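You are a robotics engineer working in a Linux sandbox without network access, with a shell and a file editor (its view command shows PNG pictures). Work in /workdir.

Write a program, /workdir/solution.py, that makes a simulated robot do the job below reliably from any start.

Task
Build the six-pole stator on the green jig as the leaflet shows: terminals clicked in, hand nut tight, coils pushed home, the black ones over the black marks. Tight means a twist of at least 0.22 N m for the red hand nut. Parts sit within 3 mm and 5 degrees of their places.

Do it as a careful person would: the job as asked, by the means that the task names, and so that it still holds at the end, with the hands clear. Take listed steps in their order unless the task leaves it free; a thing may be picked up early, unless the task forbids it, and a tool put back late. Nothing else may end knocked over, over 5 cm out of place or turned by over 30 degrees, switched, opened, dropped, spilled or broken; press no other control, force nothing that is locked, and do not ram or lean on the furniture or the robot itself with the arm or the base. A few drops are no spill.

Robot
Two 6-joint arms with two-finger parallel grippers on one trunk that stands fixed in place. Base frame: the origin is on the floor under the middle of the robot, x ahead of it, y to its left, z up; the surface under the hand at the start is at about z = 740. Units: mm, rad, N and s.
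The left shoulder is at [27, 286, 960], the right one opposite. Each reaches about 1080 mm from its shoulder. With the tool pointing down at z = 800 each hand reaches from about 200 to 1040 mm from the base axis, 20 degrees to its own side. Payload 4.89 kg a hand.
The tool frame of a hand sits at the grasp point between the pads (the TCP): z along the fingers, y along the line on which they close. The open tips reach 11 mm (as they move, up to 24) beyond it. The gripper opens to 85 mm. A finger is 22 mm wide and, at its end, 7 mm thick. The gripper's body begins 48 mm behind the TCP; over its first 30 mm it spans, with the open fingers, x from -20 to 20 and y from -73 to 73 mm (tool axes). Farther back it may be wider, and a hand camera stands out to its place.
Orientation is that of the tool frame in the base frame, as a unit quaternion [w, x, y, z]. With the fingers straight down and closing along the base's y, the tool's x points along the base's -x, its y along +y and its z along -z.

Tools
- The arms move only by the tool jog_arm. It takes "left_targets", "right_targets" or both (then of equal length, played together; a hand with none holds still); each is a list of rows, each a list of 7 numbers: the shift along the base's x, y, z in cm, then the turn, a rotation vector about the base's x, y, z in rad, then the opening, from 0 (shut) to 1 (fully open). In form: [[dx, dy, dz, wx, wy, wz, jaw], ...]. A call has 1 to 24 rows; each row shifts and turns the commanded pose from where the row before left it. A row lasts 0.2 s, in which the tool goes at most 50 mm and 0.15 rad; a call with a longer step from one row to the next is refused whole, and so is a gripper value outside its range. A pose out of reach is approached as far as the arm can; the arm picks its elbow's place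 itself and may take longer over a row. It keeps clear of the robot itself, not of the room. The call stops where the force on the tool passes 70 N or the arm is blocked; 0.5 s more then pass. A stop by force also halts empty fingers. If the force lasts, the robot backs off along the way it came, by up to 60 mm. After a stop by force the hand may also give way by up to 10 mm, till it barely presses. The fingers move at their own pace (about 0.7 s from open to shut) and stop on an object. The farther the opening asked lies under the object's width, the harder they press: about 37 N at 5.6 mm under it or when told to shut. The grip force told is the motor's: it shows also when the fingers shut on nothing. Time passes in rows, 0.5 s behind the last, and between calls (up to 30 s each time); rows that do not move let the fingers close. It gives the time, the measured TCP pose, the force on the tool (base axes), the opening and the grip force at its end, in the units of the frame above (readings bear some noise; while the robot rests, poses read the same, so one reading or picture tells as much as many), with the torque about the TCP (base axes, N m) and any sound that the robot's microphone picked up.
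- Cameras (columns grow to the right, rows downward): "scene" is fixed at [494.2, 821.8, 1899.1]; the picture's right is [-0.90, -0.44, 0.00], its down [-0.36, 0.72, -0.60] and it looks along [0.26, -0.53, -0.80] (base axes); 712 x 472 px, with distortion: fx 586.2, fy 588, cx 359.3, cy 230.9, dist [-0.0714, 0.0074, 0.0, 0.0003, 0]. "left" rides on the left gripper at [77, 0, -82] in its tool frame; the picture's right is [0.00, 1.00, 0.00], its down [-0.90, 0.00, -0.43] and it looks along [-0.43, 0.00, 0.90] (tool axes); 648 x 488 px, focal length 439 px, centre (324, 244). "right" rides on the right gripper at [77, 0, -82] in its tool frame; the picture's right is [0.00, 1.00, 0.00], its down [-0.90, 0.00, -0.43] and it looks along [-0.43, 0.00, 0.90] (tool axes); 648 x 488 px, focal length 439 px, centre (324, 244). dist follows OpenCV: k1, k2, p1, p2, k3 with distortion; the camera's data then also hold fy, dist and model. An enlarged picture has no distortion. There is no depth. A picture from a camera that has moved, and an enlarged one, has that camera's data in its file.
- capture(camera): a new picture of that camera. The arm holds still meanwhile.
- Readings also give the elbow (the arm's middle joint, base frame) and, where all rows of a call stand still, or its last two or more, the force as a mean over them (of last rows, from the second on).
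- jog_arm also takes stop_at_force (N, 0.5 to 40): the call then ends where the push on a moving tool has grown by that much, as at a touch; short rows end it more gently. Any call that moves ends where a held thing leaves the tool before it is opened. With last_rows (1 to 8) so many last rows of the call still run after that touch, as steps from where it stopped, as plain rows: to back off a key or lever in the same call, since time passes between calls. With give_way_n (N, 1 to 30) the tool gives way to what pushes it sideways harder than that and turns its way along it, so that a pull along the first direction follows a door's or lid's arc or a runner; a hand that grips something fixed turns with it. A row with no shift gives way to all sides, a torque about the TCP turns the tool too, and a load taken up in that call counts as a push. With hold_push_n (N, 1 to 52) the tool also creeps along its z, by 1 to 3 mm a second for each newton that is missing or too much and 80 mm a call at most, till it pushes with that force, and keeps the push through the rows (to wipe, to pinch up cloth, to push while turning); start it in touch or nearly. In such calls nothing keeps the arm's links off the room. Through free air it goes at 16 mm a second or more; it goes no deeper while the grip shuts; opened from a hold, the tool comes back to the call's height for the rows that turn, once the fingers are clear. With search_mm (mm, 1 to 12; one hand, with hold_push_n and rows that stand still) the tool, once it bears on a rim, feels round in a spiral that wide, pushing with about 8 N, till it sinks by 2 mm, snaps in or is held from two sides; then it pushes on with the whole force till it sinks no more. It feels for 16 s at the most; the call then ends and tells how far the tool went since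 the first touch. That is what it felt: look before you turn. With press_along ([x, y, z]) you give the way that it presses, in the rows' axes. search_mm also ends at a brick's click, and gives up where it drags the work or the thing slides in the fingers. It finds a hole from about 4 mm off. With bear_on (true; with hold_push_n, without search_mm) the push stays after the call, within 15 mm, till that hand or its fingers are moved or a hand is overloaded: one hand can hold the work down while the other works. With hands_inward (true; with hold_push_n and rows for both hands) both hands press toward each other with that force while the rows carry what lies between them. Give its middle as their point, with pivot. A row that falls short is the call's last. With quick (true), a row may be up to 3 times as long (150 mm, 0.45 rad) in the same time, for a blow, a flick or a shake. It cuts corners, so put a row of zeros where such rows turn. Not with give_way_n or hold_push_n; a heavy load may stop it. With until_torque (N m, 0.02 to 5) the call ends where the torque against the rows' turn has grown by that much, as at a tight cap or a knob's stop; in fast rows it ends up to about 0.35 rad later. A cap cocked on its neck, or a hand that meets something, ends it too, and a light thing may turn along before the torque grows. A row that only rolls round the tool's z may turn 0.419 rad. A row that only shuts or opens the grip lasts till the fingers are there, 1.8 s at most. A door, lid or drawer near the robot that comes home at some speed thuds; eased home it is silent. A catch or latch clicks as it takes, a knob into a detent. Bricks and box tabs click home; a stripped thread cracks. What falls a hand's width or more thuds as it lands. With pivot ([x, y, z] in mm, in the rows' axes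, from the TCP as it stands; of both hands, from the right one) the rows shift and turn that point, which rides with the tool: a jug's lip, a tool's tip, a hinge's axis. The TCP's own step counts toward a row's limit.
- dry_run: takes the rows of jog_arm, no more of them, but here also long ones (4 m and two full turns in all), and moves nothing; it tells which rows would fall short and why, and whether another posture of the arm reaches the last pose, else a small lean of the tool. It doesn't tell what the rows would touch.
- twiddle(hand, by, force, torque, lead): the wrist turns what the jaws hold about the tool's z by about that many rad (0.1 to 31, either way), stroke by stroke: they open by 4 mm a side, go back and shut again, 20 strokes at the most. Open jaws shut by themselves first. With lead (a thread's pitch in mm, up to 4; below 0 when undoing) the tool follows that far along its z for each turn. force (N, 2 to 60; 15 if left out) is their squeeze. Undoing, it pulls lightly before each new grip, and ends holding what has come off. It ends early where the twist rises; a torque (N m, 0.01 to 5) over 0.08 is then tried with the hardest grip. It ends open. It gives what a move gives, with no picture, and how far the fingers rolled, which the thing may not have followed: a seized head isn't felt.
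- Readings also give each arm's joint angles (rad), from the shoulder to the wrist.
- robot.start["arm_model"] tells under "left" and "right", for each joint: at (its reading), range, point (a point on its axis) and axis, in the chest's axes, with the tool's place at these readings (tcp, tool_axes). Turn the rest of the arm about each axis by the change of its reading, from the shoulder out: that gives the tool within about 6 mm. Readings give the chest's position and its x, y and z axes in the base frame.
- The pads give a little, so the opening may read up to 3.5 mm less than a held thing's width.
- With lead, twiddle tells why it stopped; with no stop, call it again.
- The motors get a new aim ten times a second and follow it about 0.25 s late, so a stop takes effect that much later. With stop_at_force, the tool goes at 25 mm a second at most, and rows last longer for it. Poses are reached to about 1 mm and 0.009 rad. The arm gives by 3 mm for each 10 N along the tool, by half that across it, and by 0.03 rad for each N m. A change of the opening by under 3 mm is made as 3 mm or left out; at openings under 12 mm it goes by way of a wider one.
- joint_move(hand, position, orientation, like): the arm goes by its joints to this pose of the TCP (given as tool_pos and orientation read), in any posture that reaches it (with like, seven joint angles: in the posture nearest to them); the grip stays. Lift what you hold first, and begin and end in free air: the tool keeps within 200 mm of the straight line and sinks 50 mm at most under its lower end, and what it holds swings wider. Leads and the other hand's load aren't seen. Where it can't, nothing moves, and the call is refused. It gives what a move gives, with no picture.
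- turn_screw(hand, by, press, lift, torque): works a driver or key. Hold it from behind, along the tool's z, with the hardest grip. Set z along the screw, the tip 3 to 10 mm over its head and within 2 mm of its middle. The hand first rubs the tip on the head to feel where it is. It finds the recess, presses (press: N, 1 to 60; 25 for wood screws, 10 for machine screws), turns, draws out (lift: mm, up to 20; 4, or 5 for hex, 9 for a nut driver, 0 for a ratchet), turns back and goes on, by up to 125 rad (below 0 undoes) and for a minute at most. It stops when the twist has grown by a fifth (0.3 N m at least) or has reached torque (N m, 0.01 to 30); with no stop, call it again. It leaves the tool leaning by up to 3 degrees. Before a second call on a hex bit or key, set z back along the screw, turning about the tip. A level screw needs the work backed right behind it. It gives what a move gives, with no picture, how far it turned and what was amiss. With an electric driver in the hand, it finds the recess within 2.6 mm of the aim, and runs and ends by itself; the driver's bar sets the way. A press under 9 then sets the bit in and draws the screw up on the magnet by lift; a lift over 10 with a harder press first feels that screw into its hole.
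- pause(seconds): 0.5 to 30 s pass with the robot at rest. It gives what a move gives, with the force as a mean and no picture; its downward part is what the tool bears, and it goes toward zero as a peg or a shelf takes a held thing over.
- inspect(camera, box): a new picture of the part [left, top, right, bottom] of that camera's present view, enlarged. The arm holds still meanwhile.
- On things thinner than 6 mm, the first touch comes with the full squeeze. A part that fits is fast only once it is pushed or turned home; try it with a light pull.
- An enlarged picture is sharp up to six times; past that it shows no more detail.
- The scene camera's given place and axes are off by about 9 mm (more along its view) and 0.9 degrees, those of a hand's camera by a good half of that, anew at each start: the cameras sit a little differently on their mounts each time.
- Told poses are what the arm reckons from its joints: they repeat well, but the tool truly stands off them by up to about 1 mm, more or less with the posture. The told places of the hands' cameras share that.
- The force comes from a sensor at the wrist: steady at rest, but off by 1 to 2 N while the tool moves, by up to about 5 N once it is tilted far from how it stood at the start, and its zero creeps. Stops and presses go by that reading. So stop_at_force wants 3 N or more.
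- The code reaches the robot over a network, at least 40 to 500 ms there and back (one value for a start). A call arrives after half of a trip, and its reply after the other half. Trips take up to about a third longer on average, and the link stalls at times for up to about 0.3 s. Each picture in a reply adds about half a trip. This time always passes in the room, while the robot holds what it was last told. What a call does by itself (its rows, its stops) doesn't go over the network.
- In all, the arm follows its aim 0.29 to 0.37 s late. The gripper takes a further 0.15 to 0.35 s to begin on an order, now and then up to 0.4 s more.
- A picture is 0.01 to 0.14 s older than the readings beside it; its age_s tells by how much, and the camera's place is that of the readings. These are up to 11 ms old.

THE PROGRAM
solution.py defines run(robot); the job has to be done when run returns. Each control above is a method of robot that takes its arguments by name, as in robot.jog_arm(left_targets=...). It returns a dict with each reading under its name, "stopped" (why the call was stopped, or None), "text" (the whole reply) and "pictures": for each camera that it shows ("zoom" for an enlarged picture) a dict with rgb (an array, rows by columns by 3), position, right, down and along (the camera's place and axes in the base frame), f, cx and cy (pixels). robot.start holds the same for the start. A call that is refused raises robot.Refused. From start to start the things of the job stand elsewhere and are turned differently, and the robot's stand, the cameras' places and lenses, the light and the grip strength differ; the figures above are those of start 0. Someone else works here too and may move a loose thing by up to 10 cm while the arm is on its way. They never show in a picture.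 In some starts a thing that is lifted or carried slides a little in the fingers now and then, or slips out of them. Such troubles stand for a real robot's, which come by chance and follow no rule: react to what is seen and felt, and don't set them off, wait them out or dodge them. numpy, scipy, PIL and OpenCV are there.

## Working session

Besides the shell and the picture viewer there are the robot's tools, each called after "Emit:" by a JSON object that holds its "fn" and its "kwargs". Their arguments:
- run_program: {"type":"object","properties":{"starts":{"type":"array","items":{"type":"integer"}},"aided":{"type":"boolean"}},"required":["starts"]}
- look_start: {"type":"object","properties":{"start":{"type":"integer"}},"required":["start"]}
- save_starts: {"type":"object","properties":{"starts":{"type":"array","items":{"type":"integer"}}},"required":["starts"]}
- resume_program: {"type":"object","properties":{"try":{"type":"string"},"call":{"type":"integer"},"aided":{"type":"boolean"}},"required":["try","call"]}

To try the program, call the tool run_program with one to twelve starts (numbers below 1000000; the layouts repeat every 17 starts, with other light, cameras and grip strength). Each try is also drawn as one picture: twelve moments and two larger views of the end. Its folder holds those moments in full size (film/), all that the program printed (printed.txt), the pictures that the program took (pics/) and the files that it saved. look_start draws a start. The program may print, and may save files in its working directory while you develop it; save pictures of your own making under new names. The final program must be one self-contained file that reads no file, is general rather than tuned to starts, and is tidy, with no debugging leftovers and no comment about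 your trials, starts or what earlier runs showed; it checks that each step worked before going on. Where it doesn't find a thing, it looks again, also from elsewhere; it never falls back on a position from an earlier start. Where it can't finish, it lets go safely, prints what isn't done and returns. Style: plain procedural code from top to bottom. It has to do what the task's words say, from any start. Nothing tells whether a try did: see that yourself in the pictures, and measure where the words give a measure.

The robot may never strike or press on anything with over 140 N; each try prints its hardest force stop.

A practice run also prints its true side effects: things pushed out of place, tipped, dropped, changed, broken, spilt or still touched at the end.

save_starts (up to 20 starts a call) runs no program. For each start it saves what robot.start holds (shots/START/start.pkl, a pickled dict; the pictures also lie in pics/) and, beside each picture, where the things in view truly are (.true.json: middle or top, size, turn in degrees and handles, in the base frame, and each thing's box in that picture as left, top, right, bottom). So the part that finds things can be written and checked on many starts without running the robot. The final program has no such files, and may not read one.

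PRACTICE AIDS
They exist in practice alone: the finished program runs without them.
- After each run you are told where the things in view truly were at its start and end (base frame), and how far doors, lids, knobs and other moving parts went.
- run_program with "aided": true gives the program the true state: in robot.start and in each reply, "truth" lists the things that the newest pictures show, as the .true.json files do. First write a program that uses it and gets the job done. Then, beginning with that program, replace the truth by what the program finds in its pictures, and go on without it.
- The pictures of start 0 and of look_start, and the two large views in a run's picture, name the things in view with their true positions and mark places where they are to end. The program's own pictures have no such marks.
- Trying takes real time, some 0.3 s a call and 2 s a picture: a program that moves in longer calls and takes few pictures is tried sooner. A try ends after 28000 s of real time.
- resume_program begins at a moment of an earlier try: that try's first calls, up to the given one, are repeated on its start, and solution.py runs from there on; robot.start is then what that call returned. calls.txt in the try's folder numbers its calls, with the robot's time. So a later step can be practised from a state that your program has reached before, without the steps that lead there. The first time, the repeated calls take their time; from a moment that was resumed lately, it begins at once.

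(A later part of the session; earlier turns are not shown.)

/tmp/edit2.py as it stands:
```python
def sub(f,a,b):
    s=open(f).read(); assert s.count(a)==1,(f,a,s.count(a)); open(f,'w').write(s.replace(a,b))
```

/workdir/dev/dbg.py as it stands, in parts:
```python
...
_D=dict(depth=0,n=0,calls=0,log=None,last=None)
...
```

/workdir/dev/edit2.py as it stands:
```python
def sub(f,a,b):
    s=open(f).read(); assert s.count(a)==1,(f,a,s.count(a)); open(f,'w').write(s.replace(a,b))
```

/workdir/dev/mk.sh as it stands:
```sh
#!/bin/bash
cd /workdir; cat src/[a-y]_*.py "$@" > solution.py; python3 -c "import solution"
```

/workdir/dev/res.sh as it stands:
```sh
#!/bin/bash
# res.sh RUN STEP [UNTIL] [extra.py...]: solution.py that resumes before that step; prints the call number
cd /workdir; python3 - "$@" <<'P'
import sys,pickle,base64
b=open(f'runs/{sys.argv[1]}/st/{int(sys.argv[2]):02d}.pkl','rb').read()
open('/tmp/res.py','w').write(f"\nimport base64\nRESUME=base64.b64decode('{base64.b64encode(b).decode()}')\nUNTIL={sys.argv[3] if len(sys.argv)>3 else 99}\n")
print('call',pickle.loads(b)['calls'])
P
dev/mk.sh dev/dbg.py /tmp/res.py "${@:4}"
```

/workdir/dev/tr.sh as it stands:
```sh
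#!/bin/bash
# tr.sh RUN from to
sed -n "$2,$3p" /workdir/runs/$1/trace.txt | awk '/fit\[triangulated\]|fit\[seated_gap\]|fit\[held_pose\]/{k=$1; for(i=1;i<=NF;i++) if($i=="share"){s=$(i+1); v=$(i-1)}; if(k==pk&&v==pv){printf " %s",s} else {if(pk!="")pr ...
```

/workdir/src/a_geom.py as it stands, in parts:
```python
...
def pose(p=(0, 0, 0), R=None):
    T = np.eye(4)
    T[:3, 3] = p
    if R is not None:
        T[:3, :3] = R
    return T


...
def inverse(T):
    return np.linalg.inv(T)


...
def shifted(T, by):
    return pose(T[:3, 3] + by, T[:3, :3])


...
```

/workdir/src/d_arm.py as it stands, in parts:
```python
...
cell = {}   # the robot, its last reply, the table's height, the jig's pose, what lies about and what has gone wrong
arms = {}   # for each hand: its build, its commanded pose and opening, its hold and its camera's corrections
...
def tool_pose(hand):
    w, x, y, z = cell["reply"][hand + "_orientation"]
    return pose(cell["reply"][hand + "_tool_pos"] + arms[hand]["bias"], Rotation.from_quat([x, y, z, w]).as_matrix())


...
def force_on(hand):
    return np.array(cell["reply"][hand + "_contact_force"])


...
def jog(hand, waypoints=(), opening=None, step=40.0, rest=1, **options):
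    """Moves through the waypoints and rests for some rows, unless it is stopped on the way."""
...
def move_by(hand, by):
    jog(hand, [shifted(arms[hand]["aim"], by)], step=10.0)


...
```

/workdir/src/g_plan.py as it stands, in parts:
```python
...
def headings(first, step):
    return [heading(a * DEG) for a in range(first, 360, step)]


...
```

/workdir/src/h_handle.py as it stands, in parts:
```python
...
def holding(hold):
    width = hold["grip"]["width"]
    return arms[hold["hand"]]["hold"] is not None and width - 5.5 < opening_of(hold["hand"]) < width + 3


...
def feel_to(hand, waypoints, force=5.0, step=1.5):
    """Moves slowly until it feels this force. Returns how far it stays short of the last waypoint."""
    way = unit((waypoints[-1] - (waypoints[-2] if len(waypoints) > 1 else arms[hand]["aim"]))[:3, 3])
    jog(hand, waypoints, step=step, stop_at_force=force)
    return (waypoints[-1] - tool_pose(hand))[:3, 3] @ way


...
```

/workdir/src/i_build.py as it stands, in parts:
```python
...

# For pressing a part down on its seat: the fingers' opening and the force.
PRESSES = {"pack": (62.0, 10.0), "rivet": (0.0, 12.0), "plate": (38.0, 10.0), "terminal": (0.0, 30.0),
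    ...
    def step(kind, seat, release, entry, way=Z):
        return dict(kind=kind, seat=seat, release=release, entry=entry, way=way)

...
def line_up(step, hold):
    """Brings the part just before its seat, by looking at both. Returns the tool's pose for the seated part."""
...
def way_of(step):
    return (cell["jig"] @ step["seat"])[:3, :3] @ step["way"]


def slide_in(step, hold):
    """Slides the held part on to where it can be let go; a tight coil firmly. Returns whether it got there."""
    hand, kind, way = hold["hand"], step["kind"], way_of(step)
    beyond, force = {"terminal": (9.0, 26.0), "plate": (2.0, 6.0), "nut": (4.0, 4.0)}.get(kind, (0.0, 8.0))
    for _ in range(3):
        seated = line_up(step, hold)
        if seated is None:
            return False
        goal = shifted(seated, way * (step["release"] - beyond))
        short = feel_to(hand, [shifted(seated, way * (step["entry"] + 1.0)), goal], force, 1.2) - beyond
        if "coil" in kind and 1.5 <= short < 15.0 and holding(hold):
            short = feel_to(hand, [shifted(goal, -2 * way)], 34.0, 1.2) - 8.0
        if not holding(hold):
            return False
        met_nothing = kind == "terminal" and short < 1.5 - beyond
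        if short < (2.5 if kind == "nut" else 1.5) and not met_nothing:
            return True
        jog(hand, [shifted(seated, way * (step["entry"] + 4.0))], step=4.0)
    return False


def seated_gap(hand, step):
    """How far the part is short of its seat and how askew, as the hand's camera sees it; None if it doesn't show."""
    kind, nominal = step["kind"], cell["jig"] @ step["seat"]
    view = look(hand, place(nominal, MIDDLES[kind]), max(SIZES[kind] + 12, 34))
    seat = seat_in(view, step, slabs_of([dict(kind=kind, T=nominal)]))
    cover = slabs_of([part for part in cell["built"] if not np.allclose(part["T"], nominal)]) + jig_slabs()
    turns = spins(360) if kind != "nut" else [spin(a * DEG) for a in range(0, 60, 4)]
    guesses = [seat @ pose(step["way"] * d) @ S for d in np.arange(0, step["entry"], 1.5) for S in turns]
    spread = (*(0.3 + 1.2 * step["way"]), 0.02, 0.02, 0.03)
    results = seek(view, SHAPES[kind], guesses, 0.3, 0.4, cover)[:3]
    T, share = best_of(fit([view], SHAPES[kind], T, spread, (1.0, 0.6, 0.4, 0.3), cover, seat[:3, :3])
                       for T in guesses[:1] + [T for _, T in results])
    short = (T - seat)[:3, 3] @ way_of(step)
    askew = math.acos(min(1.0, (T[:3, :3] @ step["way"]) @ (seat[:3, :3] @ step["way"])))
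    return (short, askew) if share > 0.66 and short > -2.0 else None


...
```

```bash
cd /workdir && python3 dev/sum.py runs/029_start22/ | grep -v "stops so far" | grep -v "build pl/" | cut -c1-190;  python3 dev/sum.py runs/028_start1[789]/ runs/028_start2[0345]/ | grep -v "stops so far" | grep -v "build pl/" | cut -c1-170
```

```text
== runs/029_start22/ The stator is built.
 L29 [0:terminal] < pick_up False cpu0
 L30 [0:terminal] > search terminal [884.97 -18.62 745.52] t=569.1 call=242
 L56 [0:terminal] < best_nudge {} cpu92
 L57 [0:terminal] ! plan <terminal [966.  -21.1 745.5] up[ 1. -0.  0.] s1.00 rise-0.05> rel [ 245. -172.  -36.] nudge pl/0249.pk
 L58 [0:terminal] > nudge <terminal [966.  -21.1 745.5] up[ 1. -0.  0.] s1.00 rise-0.05> {} t=581.2 call=249
 L65 [0:terminal] > search terminal [923.53 -32.5  745.52] t=633.5 call=255
 L296 [2:terminal] < seated_gap None cpu0
 L303 [2:terminal] < seated_gap None cpu0
 L310 [2:terminal] < seated_gap None cpu0
 L317 [2:terminal] < seated_gap None cpu0
 L324 [2:terminal] < seated_gap None cpu0
 L325 [2:terminal] < finish False cpu2
 L326 [2:terminal] > search terminal [720.81 150.98 781.12] t=980.0 call=397
 L335 [2:terminal] < stray_on_work <terminal [708.8 149.4 805.5] up[1. 0. 0.] s1.00 rise0.00> cpu26
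== runs/028_start17/ The stator is built.
 L60 [0:pack] < slide_in False cpu0
 L61 [0:pack] #75 jog_arm left pos[819.7, 99.7, 844.0] open 54.5 row 2 left: the held thing left the tool
 L63 [0:pack] > search pack [819.23 100.44 824.57] t=182.6 call=76
 L73 [0:pack] < stray_on_work <pack [819.5 101.  783.5] up[-0.  0.  1.] s1.00 rise0.00> cpu82
 L531 [8:terminal] < seated_gap (1.43, 0.01) cpu0
 L820 [13:black coil] #527 jog_arm right pos[966.7, -132.5, 901.0] open 9.5 row 5 right: the held thing left the tool
 L823 [13:black coil] > search black coil [ 975.48 -128.31  884.19] t=1476.4 call=528
== runs/028_start18/ The stator is built.
 L332 [7:terminal] < pick_up False cpu0
 L333 [7:terminal] > search terminal [ 578.41 -291.42  745.5 ] t=523.7 call=238
== runs/028_start19/ The stator is built.
 L91 [1:pack] #94 jog_arm left pos[720.0, 49.1, 899.4] open 54.4 row 10 left: the held thing left the tool
 L94 [1:pack] < slide_in False cpu0
 L102 [1:pack] < seated_gap None cpu0
 L109 [1:pack] < seated_gap None cpu0
 L117 [1:pack] < seated_gap None cpu0
 L124 [1:pack] < seated_gap None cpu0
 L125 [1:pack] < finish False cpu1
 L126 [1:pack] > search pack [720.17  49.94 879.49] t=258.9 call=107
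 L134 [1:pack] < stray_on_work <pack [726.5  51.2 798.4] up[ 0.2  -0.34  0.92] s1.00 rise0.00> cpu88
 L517 [8:terminal] ! plan <terminal [740.7 144.3 745. ] up[ 1. -0. -0.] s1.00 rise0.24> rel [ 21.  93. -36.] shift pl/0320.pkl
 L960 [14:copper coil] #544 jog_arm left pos[675.6, 82.5, 899.4] open 17.2 row 6 left: the held thing left the tool
 L963 [14:copper coil] < slide_in False cpu0
 L964 [14:copper coil] > search copper coil [675.75  83.73 879.45] t=1511.9 call=545
 L973 [14:copper coil] < stray_on_work <copper coil [619.7 158.7 754.1] up[ 0.  1. -0.] s1.00 rise-0.19> cpu51
 L1062 [15:copper coil] #609 jog_arm left pos[621.9, 34.8, 898.9] open 16.4 row 5 left: the held thing left the tool
 L1065 [15:copper coil] < slide_in False cpu0
 L1066 [15:copper coil] > search copper coil [622.24  36.11 878.59] t=1724.2 call=610
 L1076 [15:copper coil] < stray_on_work <copper coil [580.9 143.5 755.1] up[-0.  0.  1.] s1.00 rise0.75> cpu62
== runs/028_start20/ The stator is built.
 L49 [0:pack] #70 jog_arm left pos[669.8, 24.6, 899.3] open 54.3 row 13 left: the held thing left the tool
 L52 [0:pack] < slide_in False cpu0
 L60 [0:pack] < seated_gap None cpu0
 L67 [0:pack] < seated_gap None cpu0
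 L74 [0:pack] < seated_gap None cpu0
 L81 [0:pack] < seated_gap None cpu0
 L82 [0:pack] < finish False cpu1
 L83 [0:pack] > search pack [669.74  26.03 879.55] t=224.3 call=83
 L92 [0:pack] < stray_on_work <pack [668.8  81.4 753.9] up[0.2  0.04 0.98] s1.00 rise-0.53> cpu78
== runs/028_start23/ The stator is built.
 L372 [7:terminal] ! plan <terminal [877.7   3.5 745.2] up[1. 0. 0.] s1.00 rise0.30> rel [107.   5. -36.] shift pl/0246.pkl
 L729 [10:collar] #418 jog_arm right pos[788.1, -128.5, 802.9] open 22.3 row 6 right: the held thing left the tool
 L732 [10:collar] < pick_up False cpu0
 L733 [10:collar] > search collar [ 787.96 -129.46  782.13] t=1012.4 call=421
 L736 [10:collar] < stray_on_work None cpu1
 L951 [13:black coil] #555 jog_arm right pos[770.4, 72.8, 809.3] open 16.8 row 21 right: the held thing left the tool
 L954 [13:black coil] < slide_in False cpu1
 L962 [13:black coil] < seated_gap None cpu1
 L969 [13:black coil] < seated_gap None cpu1
 L977 [13:black coil] < seated_gap None cpu1
 L984 [13:black coil] < seated_gap None cpu1
 L985 [13:black coil] < finish False cpu2
 L986 [13:black coil] > search black coil [770.39  66.46 789.26] t=1568.0 call=569
 L996 [13:black coil] < stray_on_work <black coil [768.2  63.4 767.3] up[-0. -0.  1.] s1.00 rise-0.02> cpu77
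 L1110 [15:copper coil] #649 jog_arm left pos[866.3, 16.5, 901.9] open 17.3 row 20 left: the held thing left the tool
 L1113 [15:copper coil] < slide_in False cpu0
 L1114 [15:copper coil] > search copper coil [866.53  14.72 882.43] t=1812.3 call=650
 L1123 [15:copper coil] < stray_on_work <copper coil [ 935.4 -132.   750.8] up[1. 0. 0.] s1.00 rise0.06> cpu62
== runs/028_start24/ The stator is built.
 L621 [9:terminal] < pick_up False cpu0
 L622 [9:terminal] > search terminal [911.4  330.96 745.85] t=912.8 call=351
 L637 [9:terminal] ! plan <terminal [909.3 271.8 745.8] up[1. 0. 0.] s1.00 rise0.33> rel [ 88.  74. -36.] shift pl/0358.pkl
== runs/028_start25/ The stator is built.
 L257 [5:rivet] #190 jog_arm left pos[756.6, -104.4, 900.1] open 0.0 row 4 left: the held thing left the tool
 L260 [5:rivet] < slide_in False cpu0
 L261 [5:rivet] > search rivet [ 755.51 -103.68  880.15] t=430.4 call=191
 L363 [7:terminal] < pick_up False cpu0
 L364 [7:terminal] > search terminal [624.33 179.48 745.57] t=584.8 call=254
 L785 [13:black coil] > search black coil t=1336.1 call=500
 L788 [13:black coil] < stray_on_work None cpu1
```

```bash
cd /workdir && dev/tr.sh 029_start22 222 296 190 | grep -v "fit\[tri\|fit\[seated"; sed -n 270,292p runs/029_start22/trace.txt | cut -c1-180
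```

```text
  < seated_gap (0.15, 0.01) cpu0
 < finish True cpu0
< do_step True cpu5
> do_step <step terminal [ -0. -21.  15.]> t=856.5 call=346
 > examine <terminal [743.9  44.9 745.5] up[ 1.  0. -0.] s0.58 rise0.00> t=869.8 call=352
 < examine <terminal [742.7  44.2 745.5] up[ 1.  0. -0.] s1.00 rise0.37> cpu4
 < best_handover (<right w8.8 o21.8 c0.1 tilt0 tool[736.  35. 766.] G[-20.6   0.   -1.8]>, <None w8.8 oNone c0.0 tilt45 tool[551.  25. 876.] G[ 0.   0.  35.2]>, <left w8.8 o21.8 c0.0 tilt0 t
 ! plan <terminal [742.7  44.2 745.5] up[ 1.  0. -0.] s1.00 rise0.37> rel [  22. -107.  -36.] build pl/0357.pkl
 > pick_up <terminal [742.7  44.2 745.5] up[ 1.  0. -0.] s1.00 rise0.37> <right w8.8 o21.8 c0.1 tilt0 tool[736.  35. 766.] G[-20.6   0.   -1.8]> t=879.4 call=357
  #361 right {'sf': 5.0} pos[736.0, 33.3, 765.7] F[0.2, -0.5, 0.8] open 21.6 g0.0  
  #362 right {} pos[736.0, 33.3, 765.8] F[0.0, -0.4, 0.7] open 8.9 g24.9  
  #363 right {'sf': 15.0} pos[735.8, 33.4, 795.4] F[0.4, -0.5, -0.5] open 8.9 g24.9  
 < pick_up True cpu0
 > hand_over <right w8.8 o21.8 c0.1 tilt0 tool[736.  35. 766.] G[-20.6   0.   -1.8]> <None w8.8 oNone c0.0 tilt45 tool[551.  25. 876.] G[ 0.   0.  35.2]> <left w8.8 o21.8 c0.0 tilt0 tool[700
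   fit[held_pose] v47 0.85 0.85 0.86 0.84 0.85 0.81 0.83 0.87
   held v47 terminal 0.85 slid [-0.1 -0.1 -0.9] [-0.   1.  -0.3]
  < true_grip [-19.65   0.08  -1.89] r[ 0.2 89.   0.2] cpu0
  #367 left {} pos[548.3, 66.4, 918.6] F[0.8, 1.7, -0.1] open 20.8 g0.0  
  fit[hand_over] terminal v48 share 0.94 moved [-0.09 -0.02  0.35] [-0.2  0.  -0. ]
  fit[hand_over] terminal v48 share 0.94 moved [-0.09  1.49  0.02] [ 0.4  0.1 -0.1]
  fit[hand_over] terminal v49 share 0.93 moved [-0.07  0.07 -0.05] [ 0.3  0.1 -0.2]
  fit[hand_over] terminal v49 share 0.93 moved [-0.07 -0.17  0.18] [ 0.4  0.2 -0.2]
  #372 left {'sf': 5.0} pos[549.3, 25.3, 877.1] F[1.6, 2.4, 0.2] open 20.8 g0.1  
  #373 left {} pos[549.4, 25.3, 877.1] F[0.5, 2.8, 0.0] open 8.9 g25.0  
  #374 right {} pos[549.2, -17.2, 864.3] F[4.5, -0.5, 0.1] open 18.9 g0.1  
 < hand_over True cpu1
   fit[held_pose] v50 0.90 0.89
    held v50 terminal 0.90 slid [-1.2  0.1  1.4] [ 0.1  1.7 -0. ]
   < true_grip [-1.28 -0.08 36.53] r[  0.  178.3   0.1] cpu0
   #379 left {'sf': 6.0} pos[697.6, 150.9, 841.9] F[-0.9, 0.6, 0.4] open 8.9 g25.0  
   fit[held_pose] v51 0.92 0.92
   held v51 terminal 0.92 slid [-0.4 -0.   0.4] [-0.   0.2  0. ]
   fit[seat_in] plate v51 share 0.91 moved [-0.64 -0.41  0.37] [ 0.  -0.  -1.4]
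   #381 left {'sf': 6.0} pos[696.6, 150.8, 841.8] F[-0.6, -0.4, 0.4] open 8.9 g25.1  
   fit[held_pose] v52 0.92 0.92
   held v52 terminal 0.92 slid [-0.2 -0.   0.1] [-0.2  0.2 -0. ]
   fit[seat_in] plate v52 share 0.93 moved [-0.51 -0.54  0.27] [ 0.  -0.  -1.3]
  < line_up [697.2  151.41 833.23] r[ 25.3 176.1  -0.6] cpu1
  #383 left {'sf': 26.0} pos[697.7, 150.0, 832.0] F[2.1, -1.4, 15.2] open 8.9 g24.3  
 < slide_in True cpu1
 #384 left {} pos[697.6, 150.1, 832.0] F[-0.2, 0.0, -0.1] open 21.6 g0.1  
   fit[seat_in] plate v53 share 0.82 moved [-0.51 -0.35  0.46] [-0.  -0.  -0.6]
  < seated_gap None cpu0
   > true_grip <left w8.8 o21.8 c0.0 tilt0 tool[700. 151. 831.] G[ 0.   0.  35.2]> t=934.6 call=377
    fit[held_pose] terminal v50 share 0.90 moved [ 0.17 -0.02 -1.36] [0.4 1.7 0. ]
    fit[held_pose] terminal v50 share 0.89 moved [ 0.17 -0.02 -1.36] [0.4 1.7 0. ]
    held v50 terminal 0.90 slid [-1.2  0.1  1.4] [ 0.1  1.7 -0. ]
   < true_grip [-1.28 -0.08 36.53] r[  0.  178.3   0.1] cpu0
   #379 jog_arm left {'stop_at_force': 6.0} pos[697.6, 150.9, 841.9] F[-0.9, 0.6, 0.4] M[-0.1, -0.13, -0.02] open 8.9 g25.0 stop=None 
   fit[held_pose] terminal v51 share 0.92 moved [ 0.27 -0.06 -0.39] [ 0.1  0.2 -0. ]
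   fit[held_pose] terminal v51 share 0.92 moved [ 0.27 -0.06 -0.39] [ 0.1  0.2 -0. ]
   held v51 terminal 0.92 slid [-0.4 -0.   0.4] [-0.   0.2  0. ]
   fit[seat_in] plate v51 share 0.91 moved [-0.64 -0.41  0.37] [ 0.  -0.  -1.4]
   #381 jog_arm left {'stop_at_force': 6.0} pos[696.6, 150.8, 841.8] F[-0.6, -0.4, 0.4] M[0.06, -0.1, 0.0] open 8.9 g25.1 stop=None 
   fit[held_pose] terminal v52 share 0.92 moved [ 0.08  0.06 -0.14] [0.2 0.1 0. ]
   fit[held_pose] terminal v52 share 0.92 moved [ 0.09  0.08 -0.14] [0.2 0.1 0. ]
   held v52 terminal 0.92 slid [-0.2 -0.   0.1] [-0.2  0.2 -0. ]
   fit[seat_in] plate v52 share 0.93 moved [-0.51 -0.54  0.27] [ 0.  -0.  -1.3]
  < line_up [697.2  151.41 833.23] r[ 25.3 176.1  -0.6] cpu1
  #383 jog_arm left {'stop_at_force': 26.0} pos[697.7, 150.0, 832.0] F[2.1, -1.4, 15.2] M[-0.06, -0.09, 0.0] open 8.9 g24.3 stop=None 
 < slide_in True cpu1
 #384 jog_arm left {} pos[697.6, 150.1, 832.0] F[-0.2, 0.0, -0.1] M[-0.01, -0.04, -0.02] open 21.6 g0.1 stop=None 
 > finish <step terminal [ -0. -21.  15.]> left t=948.8 call=385
  > seated_gap left <step terminal [ -0. -21.  15.]> t=948.8 call=385
   fit[seat_in] plate v53 share 0.82 moved [-0.51 -0.35  0.46] [-0.  -0.  -0.6]
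   fit[seated_gap] terminal v53 share 0.20 moved [ 0.    0.02 -0.1 ] [-0.1 -0.   0. ]
```

```bash
cd /workdir && cat > dev/x_probe.py <<'E'

_slide_in=slide_in
def slide_in(step,hold):
    if hold['kind']!='terminal': return _slide_in(step,hold)
    hand=hold['hand']; seated=line_up(step,hold)
    if seated is None: return False
    out=[]
    for dx,dy in [(0,0),(1,0),(2,0),(3.2,0),(-1,0),(-2,0),(-3.2,0),(0,1),(0,2),(0,3.2),(0,-1),(0,-2),(0,-3.2),(0,0)]:
        P=seated@pose((dx,dy,0))
        jog(hand,[shifted(P,8*Z)],step=3.0,rest=2)
        s=feel_to(hand,[shifted(P,0.0*Z)],3.0,0.6)
        rel=(inverse(seated)@tool_pose(hand))[:3,3]
        print(f"({dx},{dy}) short {s:.1f} at {rel[:2].round(1)} F {(force_on(hand)@seated[:3,:3]).round(1)} {'snap' if 'snap' in cell['reply']['text'] else ''}")
        jog(hand,[shifted(arms[hand]['aim'],(8-s)*Z)],step=3.0)
        if not holding(hold): print('lost'); return False
    print()
    return _slide_in(step,hold)
E
dev/res.sh 028_start25 7 10 dev/x_probe.py
```

```text
call 238
```

Emit:
{"fn": "resume_program", "kwargs": {"try": "028_start25", "call": 238, "aided": true}}

```text
start 25: the program ran to its end; ended at 1245 s after 321 calls; force stops 0; side effects: none; picture: runs/030_start25/film.png
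truly, at the start (base frame, mm): lamination pack middle [740.0, 285.0, 756.0], turned -78.0 degrees; lamination pack middle [770.0, 430.0, 756.0], turned -110.0 degrees; lamination pack middle [890.0, 345.0, 756.0], turned -82.0 degrees; copper rivet middle [756.0, -120.0, 752.0], turned 108.0 degrees; copper rivet middle [860.0, 184.0, 752.0], turned -53.0 degrees; copper rivet middle [965.0, 457.0, 752.0], turned -69.0 degrees; copper coil middle [950.0, -261.0, 754.0], turned -46.0 degrees; copper coil middle [901.0, 91.0, 754.0], turned 143.0 degrees; black coil middle [941.0, 9.0, 754.0], turned 10.0 degrees; copper coil middle [846.0, -139.0, 754.0], turned -159.0 degrees; copper coil middle [606.0, -117.0, 754.0], turned -54.0 degrees; black coil middle [643.0, -257.0, 754.0], turned 5.0 degrees; terminal plate middle [806.0, -262.0, 757.0], turned -74.0 degrees; clamp collar middle [894.0, -200.0, 750.0], turned 59.0 degrees; brass terminal middle [862.0, 242.0, 744.0], turned -67.0 degrees; brass terminal middle [963.0, -115.0, 744.0], turned 121.0 degrees
truly, at the end (base frame, mm): lamination pack middle [770.0, 100.0, 791.0], turned -90.0 degrees; lamination pack middle [770.0, 99.0, 782.0], turned -90.0 degrees; lamination pack middle [770.0, 100.0, 787.0], turned -90.0 degrees; copper rivet middle [759.0, 81.0, 786.0], turned 171.0 degrees; copper rivet middle [759.0, 118.0, 786.0], turned -68.0 degrees; copper rivet middle [791.0, 100.0, 786.0], turned -70.0 degrees; copper coil middle [950.0, -261.0, 754.0], turned -46.0 degrees; copper coil middle [901.0, 91.0, 754.0], turned 143.0 degrees; black coil middle [941.0, 9.0, 754.0], turned 10.0 degrees; copper coil middle [846.0, -139.0, 754.0], turned -159.0 degrees; copper coil middle [606.0,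 -117.0, 754.0], turned -54.0 degrees; black coil middle [643.0, -257.0, 754.0], turned 5.0 degrees; terminal plate middle [769.0, 100.0, 797.0], turned -92.0 degrees; clamp collar middle [894.0, -200.0, 750.0], turned 59.0 degrees; brass terminal middle [748.0, 100.0, 804.0], turned 153.0 degrees; brass terminal middle [780.0, 81.0, 804.0], turned 162.0 degrees
(0,0) short 0.3 at [ 0.8 -0.4] F [0.8 0.9 0.1] 
(1,0) short 0.1 at [0.9 0.2] F [ 0.4  0.6 -1.6] 
(2,0) short 1.0 at [ 1.3 -0.2] F [-0.8  1.2  0.6] 
(3.2,0) short 7.9 at [1.6 0.1] F [-3.4  1.3  1.4] 
(-1,0) short 0.1 at [ 1.2 -0.3] F [ 0.   1.1 -0.5] 
(-2,0) short 3.6 at [-2.5  0.5] F [ 0.2  1.3 -0.3] 
(-3.2,0) short 3.8 at [-3.6 -0.2] F [ 0.3  1.4 -0.1] 
(0,1) short 3.6 at [-0.6  0.9] F [0.  1.  0.4] 
(0,2) short 3.9 at [0.7 2.6] F [ 0.4  1.4 -0.3] 
(0,3.2) short 3.9 at [-0.5  3.3] F [0.8 1.4 0.3] 
(0,-1) short 3.6 at [-0.1 -0.8] F [ 0.6  1.5 -0.1] 
(0,-2) short 3.9 at [-0.  -2.3] F [ 0.2  1.7 -0.2] 
(0,-3.2) short 3.8 at [-0.  -2.8] F [ 0.2  1.2 -0.4] 
(0,0) short 0.0 at [-0.7 -0.3] F [-0.1  1.2 -0.7] 

(0,0) short 0.1 at [-0.4  0.4] F [0.3 0.2 0.2] 
(1,0) short 0.0 at [0.7 0.6] F [-0.  -0.2 -1.1] 
(2,0) short 3.8 at [1.9 0.9] F [ 0.4 -0.2  0.2] 
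(3.2,0) short 3.5 at [ 2.6 -0.5] F [ 0.3  0.2 -0.2] 
(-1,0) short -0.1 at [-0.4 -0. ] F [ 0.3 -0.1 -0.4] 
(-2,0) short 3.5 at [-1.9 -0.3] F [ 0.2  0.1 -0.4] 
(-3.2,0) short 3.5 at [-2.9  0.2] F [ 0.2  0.1 -0.3] 
(0,1) short 3.7 at [-0.9  1.1] F [ 0.2 -0.1 -0.3] 
(0,2) short 3.6 at [0.1 2.1] F [ 0.  -0.2 -0.2] 
(0,3.2) short 3.6 at [-0.4  3.3] F [ 0.2  0.1 -0.4] 
(0,-1) short 3.7 at [ 0.2 -1.3] F [-0.   0.2  0.1] 
(0,-2) short 3.5 at [-0.7 -1.8] F [ 0.1  0.3 -0. ] 
(0,-3.2) short 3.6 at [ 0.5 -3.5] F [-0.4  0.1  0.4] 
(0,0) short -0.1 at [-0.5  0.5] F [ 0.4  0.1 -0.1] 

(0,0) short -0.0 at [-0.1  0.1] F [-0.3  1.4  0.5] 
(1,0) short 0.3 at [-0.1  0.3] F [-1.1  2.1  0.7] 
(2,0) short 3.8 at [ 2.2 -0.1] F [ 0.5  1.1 -0.3] 
(3.2,0) short 3.7 at [2.7 0.1] F [-0.1  2.1  0.1] 
(-1,0) short -0.2 at [-0.4  0.1] F [ 0.5  1.9 -0.4] 
(-2,0) short 1.9 at [-1.6  0.4] F [0.4 1.9 0.3] 
(-3.2,0) short 3.3 at [-3.6 -0.5] F [0.3 2.  0.1] 
(0,1) short 3.6 at [0.3 1.6] F [ 0.5  1.8 -0.3] 
(0,2) short 3.5 at [-0.6  2.2] F [0.5 2.  0.6] 
(0,3.2) short 3.5 at [0.  2.2] F [0.2 2.2 0.1] 
(0,-1) short 3.5 at [0.1 0.1] F [ 0.4  2.  -0.2] 
(0,-2) short 3.7 at [-0.3 -2.4] F [ 0.4  2.  -0.5] 
(0,-3.2) short 3.6 at [ 0.3 -3.5] F [ 0.   2.2 -0.1] 
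(0,0) short -0.3 at [-0.9  0.3] F [-0.1  1.9 -0.6] 

The stator is built.
```

```bash
cd /workdir && cat > /tmp/e.py <<'E'
exec(open('/workdir/dev/edit2.py').read())
f='src/i_build.py'
s=open(f).read()
a=s.index('def slide_in(step, hold):'); b=s.index('def seated_gap(')
s=s[:a]+'''def click_in(hold, seated):
    """Dabs a terminal's pin about the aim until it sinks into its hole, then pushes hard. Returns whether it is in."""
    hand, touches = hold["hand"], []
    for spot in DABS:
        T = seated @ pose(spot)
        touches.append(feel_to(hand, [shifted(T, 7 * Z), T], 3.0, 0.6))
        if not holding(hold):
            break
        if touches[-1] < max(2.0, np.median(touches) - 2.5):
            return feel_to(hand, [shifted(T, -9 * Z)], 26.0, 1.2) > 1.5
        move_by(hand, 3.5 * Z)
    return False


def push_on(step, hold, seated):
    """Moves the held part along its way to where it can be let go; a tight coil firmly. Returns whether it got there."""
    hand, kind, way = hold["hand"], step["kind"], way_of(step)
    beyond, force = {"plate": (2.0, 6.0), "nut": (4.0, 4.0)}.get(kind, (0.0, 8.0))
    goal = shifted(seated, way * (step["release"] - beyond))
    short = feel_to(hand, [shifted(seated, way * (step["entry"] + 1.0)), goal], force, 1.2) - beyond
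    if "coil" in kind and 1.5 <= short < 15.0 and holding(hold):
        short = feel_to(hand, [shifted(goal, -2 * way)], 34.0, 1.2) - 8.0
    return short < (2.5 if kind == "nut" else 1.5)


def slide_in(step, hold):
    """Lines the held part up and slides it on, anew if it catches. Returns whether it got there, still held."""
    for _ in range(3):
        seated = line_up(step, hold)
        if seated is None:
            return False
        there = click_in(hold, seated) if step["kind"] == "terminal" else push_on(step, hold, seated)
        if there or not holding(hold):
            return holding(hold)
        jog(hold["hand"], [shifted(seated, way_of(step) * (step["entry"] + 4.0))], step=4.0)
    return False


'''+s[b:]
s=s.replace('''    """Moves the held part along its way to where it can be let go; a tight coil firmly. Returns whether it got there."""''','''    """Moves the held part on to where it can be let go; a tight coil firmly. Returns whether it got there."""''')
s=s.replace('''# For pressing a part down''','''# The spots about the aim at which a terminal's pin feels for its hole.
DABS = [radius * way for radius, step in ((0, 180), (1.3, 60), (0, 360), (2.5, 30)) for way in headings(0, step)]

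# For pressing a part down''')
open(f,'w').write(s)
E
python3 /tmp/e.py && cat > dev/x_off.py <<'E'

_click_in=click_in; _offs=[(2.0,0,0),(-1.2,1.4,0),(0.5,-1.8,0)]
def click_in(hold,seated):
    off=_offs.pop(0) if _offs else (0,0,0); c=_D['calls']
    r=_click_in(hold,seated@pose(off)); print(off,r,_D['calls']-c,'calls',cell['snapped']); return r
E
dev/res.sh 028_start22 7 10 dev/x_off.py
```

```text
call 222
```

```bash
cd /workdir && awk 'length>120' src/*.py; wc -l src/*.py; cat dev/x_off.py; grep -n "def click_in" -A75 src/i_build.py
```

```text
   250 src/a_geom.py
   159 src/b_parts.py
   179 src/c_fit.py
   208 src/d_arm.py
   118 src/e_survey.py
   555 src/f_find.py
   305 src/g_plan.py
   189 src/h_handle.py
   350 src/i_build.py
  2313 total

_click_in=click_in; _offs=[(2.0,0,0),(-1.2,1.4,0),(0.5,-1.8,0)]
def click_in(hold,seated):
    off=_offs.pop(0) if _offs else (0,0,0); c=_D['calls']
    r=_click_in(hold,seated@pose(off)); print(off,r,_D['calls']-c,'calls',cell['snapped']); return r
84:def click_in(hold, seated):
85-    """Dabs a terminal's pin about the aim until it sinks into its hole, then pushes hard. Returns whether it is in."""
86-    hand, touches = hold["hand"], []
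87-    for spot in DABS:
88-        T = seated @ pose(spot)
89-        touches.append(feel_to(hand, [shifted(T, 7 * Z), T], 3.0, 0.6))
90-        if not holding(hold):
91-            break
92-        if touches[-1] < max(2.0, np.median(touches) - 2.5):
93-            return feel_to(hand, [shifted(T, -9 * Z)], 26.0, 1.2) > 1.5
94-        move_by(hand, 3.5 * Z)
95-    return False
96-
97-
98-def push_on(step, hold, seated):
99-    """Moves the held part on to where it can be let go; a tight coil firmly. Returns whether it got there."""
100-    hand, kind, way = hold["hand"], step["kind"], way_of(step)
101-    beyond, force = {"plate": (2.0, 6.0), "nut": (4.0, 4.0)}.get(kind, (0.0, 8.0))
102-    goal = shifted(seated, way * (step["release"] - beyond))
103-    short = feel_to(hand, [shifted(seated, way * (step["entry"] + 1.0)), goal], force, 1.2) - beyond
104-    if "coil" in kind and 1.5 <= short < 15.0 and holding(hold):
105-        short = feel_to(hand, [shifted(goal, -2 * way)], 34.0, 1.2) - 8.0
106-    return short < (2.5 if kind == "nut" else 1.5)
107-
108-
109-def slide_in(step, hold):
110-    """Lines the held part up and slides it on, anew if it catches. Returns whether it got there, still held."""
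111-    for _ in range(3):
112-        seated = line_up(step, hold)
113-        if seated is None:
114-            return False
115-        there = click_in(hold, seated) if step["kind"] == "terminal" else push_on(step, hold, seated)
116-        if there or not holding(hold):
117-            return holding(hold)
118-        jog(hold["hand"], [shifted(seated, way_of(step) * (step["entry"] + 4.0))], step=4.0)
119-    return False
120-
121-
122-def seated_gap(hand, step):
123-    """How far the part is short of its seat and how askew, as the hand's camera sees it; None if it doesn't show."""
124-    kind, nominal = step["kind"], cell["jig"] @ step["seat"]
125-    view = look(hand, place(nominal, MIDDLES[kind]), max(SIZES[kind] + 12, 34))
126-    seat = seat_in(view, step, slabs_of([dict(kind=kind, T=nominal)]))
127-    cover = slabs_of([part for part in cell["built"] if not np.allclose(part["T"], nominal)]) + jig_slabs()
128-    turns = spins(360) if kind != "nut" else [spin(a * DEG) for a in range(0, 60, 4)]
129-    guesses = [seat @ pose(step["way"] * d) @ S for d in np.arange(0, step["entry"], 1.5) for S in turns]
130-    spread = (*(0.3 + 1.2 * step["way"]), 0.02, 0.02, 0.03)
131-    results = seek(view, SHAPES[kind], guesses, 0.3, 0.4, cover)[:3]
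132-    T, share = best_of(fit([view], SHAPES[kind], T, spread, (1.0, 0.6, 0.4, 0.3), cover, seat[:3, :3])
133-                       for T in guesses[:1] + [T for _, T in results])
134-    short = (T - seat)[:3, 3] @ way_of(step)
135-    askew = math.acos(min(1.0, (T[:3, :3] @ step["way"]) @ (seat[:3, :3] @ step["way"])))
136-    return (short, askew) if share > 0.66 and short > -2.0 else None
137-
138-
139-def look_at_seat(hand, step):
140-    """Like seated_gap, from where this hand is, if one is given, and then from other sides until the part shows."""
141-    part = dict(kind=step["kind"], T=cell["jig"] @ step["seat"])
142-    seen = hand and seated_gap(hand, step)
143-    for hand, lean, swing in (("left", 0.1, 0.0), ("right", 0.1, 0.0), ("left", 0.4, 1.5), ("left", 0.4, -1.5)):
144-        T = None if seen else viewing_pose(hand, middle_of(part), 210, 0.0, lean, swing)
145-        if T is not None and travel(hand, T, FULL_OPENING):
146-            seen = seated_gap(hand, step)
147-    return seen
148-
149-
150-def twist(hand, sense):
151-    """Turns the nut on (1) or off (-1) until the turning ends by itself. Returns why it did, or ""."""
152-    arms[hand]["hold"] = None
153-    torque = NUT_TORQUE if sense > 0 else 1.0
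154-    for _ in range(5):
155-        take_in(cell["robot"].twiddle(hand=hand, by=31 * sense, lead=NUT_LEAD * sense, torque=torque))
156-        sync(hand)
157-        arms[hand]["opening"] = opening_of(hand)
158-        if cell["reply"]["stopped"]:
159-            break
```

Emit:
{"fn": "resume_program", "kwargs": {"try": "028_start22", "call": 222, "aided": true}}

```text
start 22: the program ran to its end; ended at 1153 s after 248 calls; force stops 0; side effects: none; picture: runs/031_start22/film.png
truly, at the start (base frame, mm): lamination pack middle [690.0, 335.0, 756.0], turned -78.0 degrees; lamination pack middle [720.0, 480.0, 756.0], turned -110.0 degrees; lamination pack middle [840.0, 395.0, 756.0], turned -82.0 degrees; copper rivet middle [747.0, -5.0, 752.0], turned -129.0 degrees; copper rivet middle [612.0, 204.0, 752.0], turned 101.0 degrees; copper rivet middle [829.0, 126.0, 752.0], turned 1.0 degrees; copper coil middle [590.0, 39.0, 754.0], turned 23.0 degrees; copper coil middle [889.0, -151.0, 754.0], turned 53.0 degrees; black coil middle [665.0, -82.0, 754.0], turned -24.0 degrees; copper coil middle [856.0, -269.0, 754.0], turned -5.0 degrees; copper coil middle [599.0, 253.0, 754.0], turned -123.0 degrees; black coil middle [939.0, -148.0, 754.0], turned -59.0 degrees; terminal plate middle [753.0, -211.0, 757.0], turned -79.0 degrees; clamp collar middle [853.0, 67.0, 750.0], turned -12.0 degrees; brass terminal middle [705.0, -10.0, 744.0], turned 146.0 degrees; brass terminal middle [742.0, 43.0, 744.0], turned -124.0 degrees
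truly, at the end (base frame, mm): lamination pack middle [720.0, 150.0, 791.0], turned -90.0 degrees; lamination pack middle [720.0, 150.0, 782.0], turned -90.0 degrees; lamination pack middle [720.0, 150.0, 787.0], turned -90.0 degrees; copper rivet middle [710.0, 132.0, 786.0], turned -67.0 degrees; copper rivet middle [741.0, 150.0, 786.0], turned 90.0 degrees; copper rivet middle [710.0, 168.0, 786.0], turned -14.0 degrees; copper coil middle [590.0, 39.0, 754.0], turned 23.0 degrees; copper coil middle [889.0, -151.0, 754.0], turned 53.0 degrees; black coil middle [665.0, -82.0, 754.0], turned -24.0 degrees; copper coil middle [856.0, -269.0, 754.0], turned -5.0 degrees; copper coil middle [599.0, 253.0, 754.0], turned -123.0 degrees; black coil middle [939.0, -148.0, 754.0], turned -59.0 degrees; terminal plate middle [720.0, 150.0, 797.0], turned -90.0 degrees; clamp collar middle [853.0, 67.0, 750.0], turned -12.0 degrees; brass terminal middle [731.0, 168.0, 804.0], turned -151.0 degrees; brass terminal middle [699.0, 150.0, 804.0], turned 160.0 degrees
(2.0, 0, 0) True 33 calls False
(-1.2, 1.4, 0) True 14 calls True
(0.5, -1.8, 0) True 10 calls True
The stator is built.
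```

```bash
cd /workdir && python3 dev/sum.py runs/031_start22/ | cut -c1-170 | head -40; grep -n "DABS" src/*.py; cat src/i_build.py | sed -n 1,84p
```

```text
== runs/031_start22/ (2.0, 0, 0) True 33 calls False / (-1.2, 1.4, 0) True 14 calls True / (0.5, -1.8, 0) True 10 calls True / The stator is built.
 L29 [0:terminal] < pick_up False cpu0
 L30 [0:terminal] > search terminal [885.01 -18.76 745.52] t=570.7 call=242
 L56 [0:terminal] < best_nudge {} cpu101
 L57 [0:terminal] ! plan <terminal [965.9 -21.2 745.5] up[ 1.  0. -0.] s1.00 rise0.02> rel [ 245. -172.  -36.] nudge pl/0249.pkl
 L58 [0:terminal] > nudge <terminal [965.9 -21.2 745.5] up[ 1.  0. -0.] s1.00 rise0.02> {} t=582.9 call=249
 L64 [0:terminal] > search terminal [923.45 -32.58 745.52] t=634.2 call=254
 L85 [0:terminal] < pick_up False cpu0
 L86 [0:terminal] > search terminal [942.87 -20.85 758.79] t=665.5 call=267
 L107 [0:terminal] < pick_up False cpu0
 L108 [0:terminal] > search terminal [944.25 -21.   759.18] t=697.4 call=280
 L125 [0:terminal] #292 jog_arm left pos[930.3, -31.8, 768.1] open 32.1 None the left forearm leant on something, up to 10 N
 L126 [0:terminal] #293 jog_arm left pos[930.1, -32.2, 768.8] open 14.3 None the left forearm leant on something, up to 15 N
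 L127 [0:terminal] #294 jog_arm left pos[930.2, -29.9, 795.5] open 14.3 None the left forearm leant on something, up to 11 N
 L233 [0:terminal] < seated_gap (2.15, 0.01) cpu0
 L341 [2:terminal] ! plan <terminal [742.8  44.4 745.5] up[1. 0. 0.] s1.00 rise0.27> rel [  22. -107.  -36.] build pl/0432.pkl
src/i_build.py:12:DABS = [radius * way for radius, step in ((0, 180), (1.3, 60), (0, 360), (2.5, 30)) for way in headings(0, step)]
src/i_build.py:87:    for spot in DABS:


# ----------------------------------------------------------------------------
# Building. A step gives a part's seat in the jig's frame, the way in the seat's
# frame from which it comes, and at what distances it is let go and first meets
# the work.
# ----------------------------------------------------------------------------

NUT_TORQUE, NUT_LEAD = 0.3, 1.25

# The spots about the aim at which a terminal's pin feels for its hole.
DABS = [radius * way for radius, step in ((0, 180), (1.3, 60), (0, 360), (2.5, 30)) for way in headings(0, step)]

# For pressing a part down on its seat: the fingers' opening and the force.
PRESSES = {"pack": (62.0, 10.0), "rivet": (0.0, 12.0), "plate": (38.0, 10.0), "terminal": (0.0, 30.0),
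           "collar": (14.0, 10.0)}


def steps():
    def step(kind, seat, release, entry, way=Z):
        return dict(kind=kind, seat=seat, release=release, entry=entry, way=way)

    def coil(kind, angle):
        return step(kind, spin(angle * DEG) @ pose((38, 0, STACK_TOP / 2)), 7.0, 25.0, X)

    return ([step("pack", pose(k * PACK_HEIGHT * Z), 2.0, MANDREL_TOP - k * PACK_HEIGHT) for k in range(3)]
            + [step("rivet", pose(hole + (STACK_TOP - 20) * Z), 9.0, 20.0) for hole in RIVET_HOLES]
            + [step("plate", pose(STACK_TOP * Z), 0.0, MANDREL_TOP - STACK_TOP)]
            + [step("terminal", pose(hole + (PLATE_TOP - 5) * Z), 0.0, 5.0) for hole in TERMINAL_HOLES]
            + [step("collar", pose(PLATE_TOP * Z), 6.0, STUD_TOP - PLATE_TOP),
               step("nut", pose(COLLAR_TOP * Z), STUD_TOP - COLLAR_TOP - 2, STUD_TOP - COLLAR_TOP)]
            + [coil("black coil", angle) for angle in (0, 180)]
            + [coil("copper coil", angle) for angle in (60, 120, 240, 300)])


def seat_in(view, step, cover):
    """The step's seat as this view shows the work that is to take the part."""
    taker = {"rivet": "pack", "terminal": "plate", "black coil": "pack", "copper coil": "pack"}.get(step["kind"])
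    base = [part for part in cell["built"] if part["kind"] == taker][-1:]
    shape, T = (SHAPES[taker], base[0]["T"]) if base else (JIG, cell["jig"])
    cover = cover + slabs_of([part for part in cell["built"] if not base or part is not base[0]])
    cover += jig_slabs() if base else []
    spread = (1.0, 1.0, 0.5, 0.002, 0.002, 0.02 if base else 0.005)
    found, share = fit([view], shape, T, spread, (1.6, 1.0, 0.6, 0.4, 0.3), cover)
    return (found @ inverse(T) if share > 0.4 else np.eye(4)) @ cell["jig"] @ step["seat"]


def line_up(step, hold):
    """Brings the part just before its seat, by looking at both. Returns the tool's pose for the seated part."""
    hand, kind = hold["hand"], step["kind"]
    variant = pose(-step["way"] * step["release"]) @ inverse(cell["jig"] @ step["seat"]) @ hold["T"]
    before = pose(step["way"] * (step["entry"] + 4.0))
    seat, G = cell["jig"] @ step["seat"], hold["grip"]["G"]
    arrived = travel(hand, lifted(seat @ before @ variant @ G))
    G = true_grip(hold) if arrived and holding(hold) else None
    if G is None:
        return None
    sync(hand)
    for attempt in range(4):
        target = seat @ before @ variant @ G
        if not reachable(hand, target, 0.995):
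            return None
        rise = max(0.0, arms[hand]["aim"][2, 3] - target[2, 3]) if attempt == 0 else 0.0
        if feel_to(hand, [shifted(target, rise * Z), target], 6.0, 5.0) > 3.0 or not holding(hold):
            return None
        view = look(hand, place(seat, MIDDLES[kind] + step["way"] * step["entry"] * 0.7), max(SIZES[kind] + 12, 34))
        T, share = held_pose(view, kind, G)
        if share < 0.45:
            return None
        G = inverse(T) @ view["tool"]
        seat = seat_in(view, step, slabs_of([dict(kind=kind, T=T)]))
        sync(hand)
        miss = inverse(seat @ before @ variant) @ T
        aside = np.linalg.norm(np.cross(miss[:3, 3], variant[:3, :3].T @ step["way"]))
        if aside < 1.2 and gap(miss, np.eye(4))[1] < 2.5 * DEG:
            break
    return seat @ variant @ G


def way_of(step):
    return (cell["jig"] @ step["seat"])[:3, :3] @ step["way"]


def click_in(hold, seated):
```

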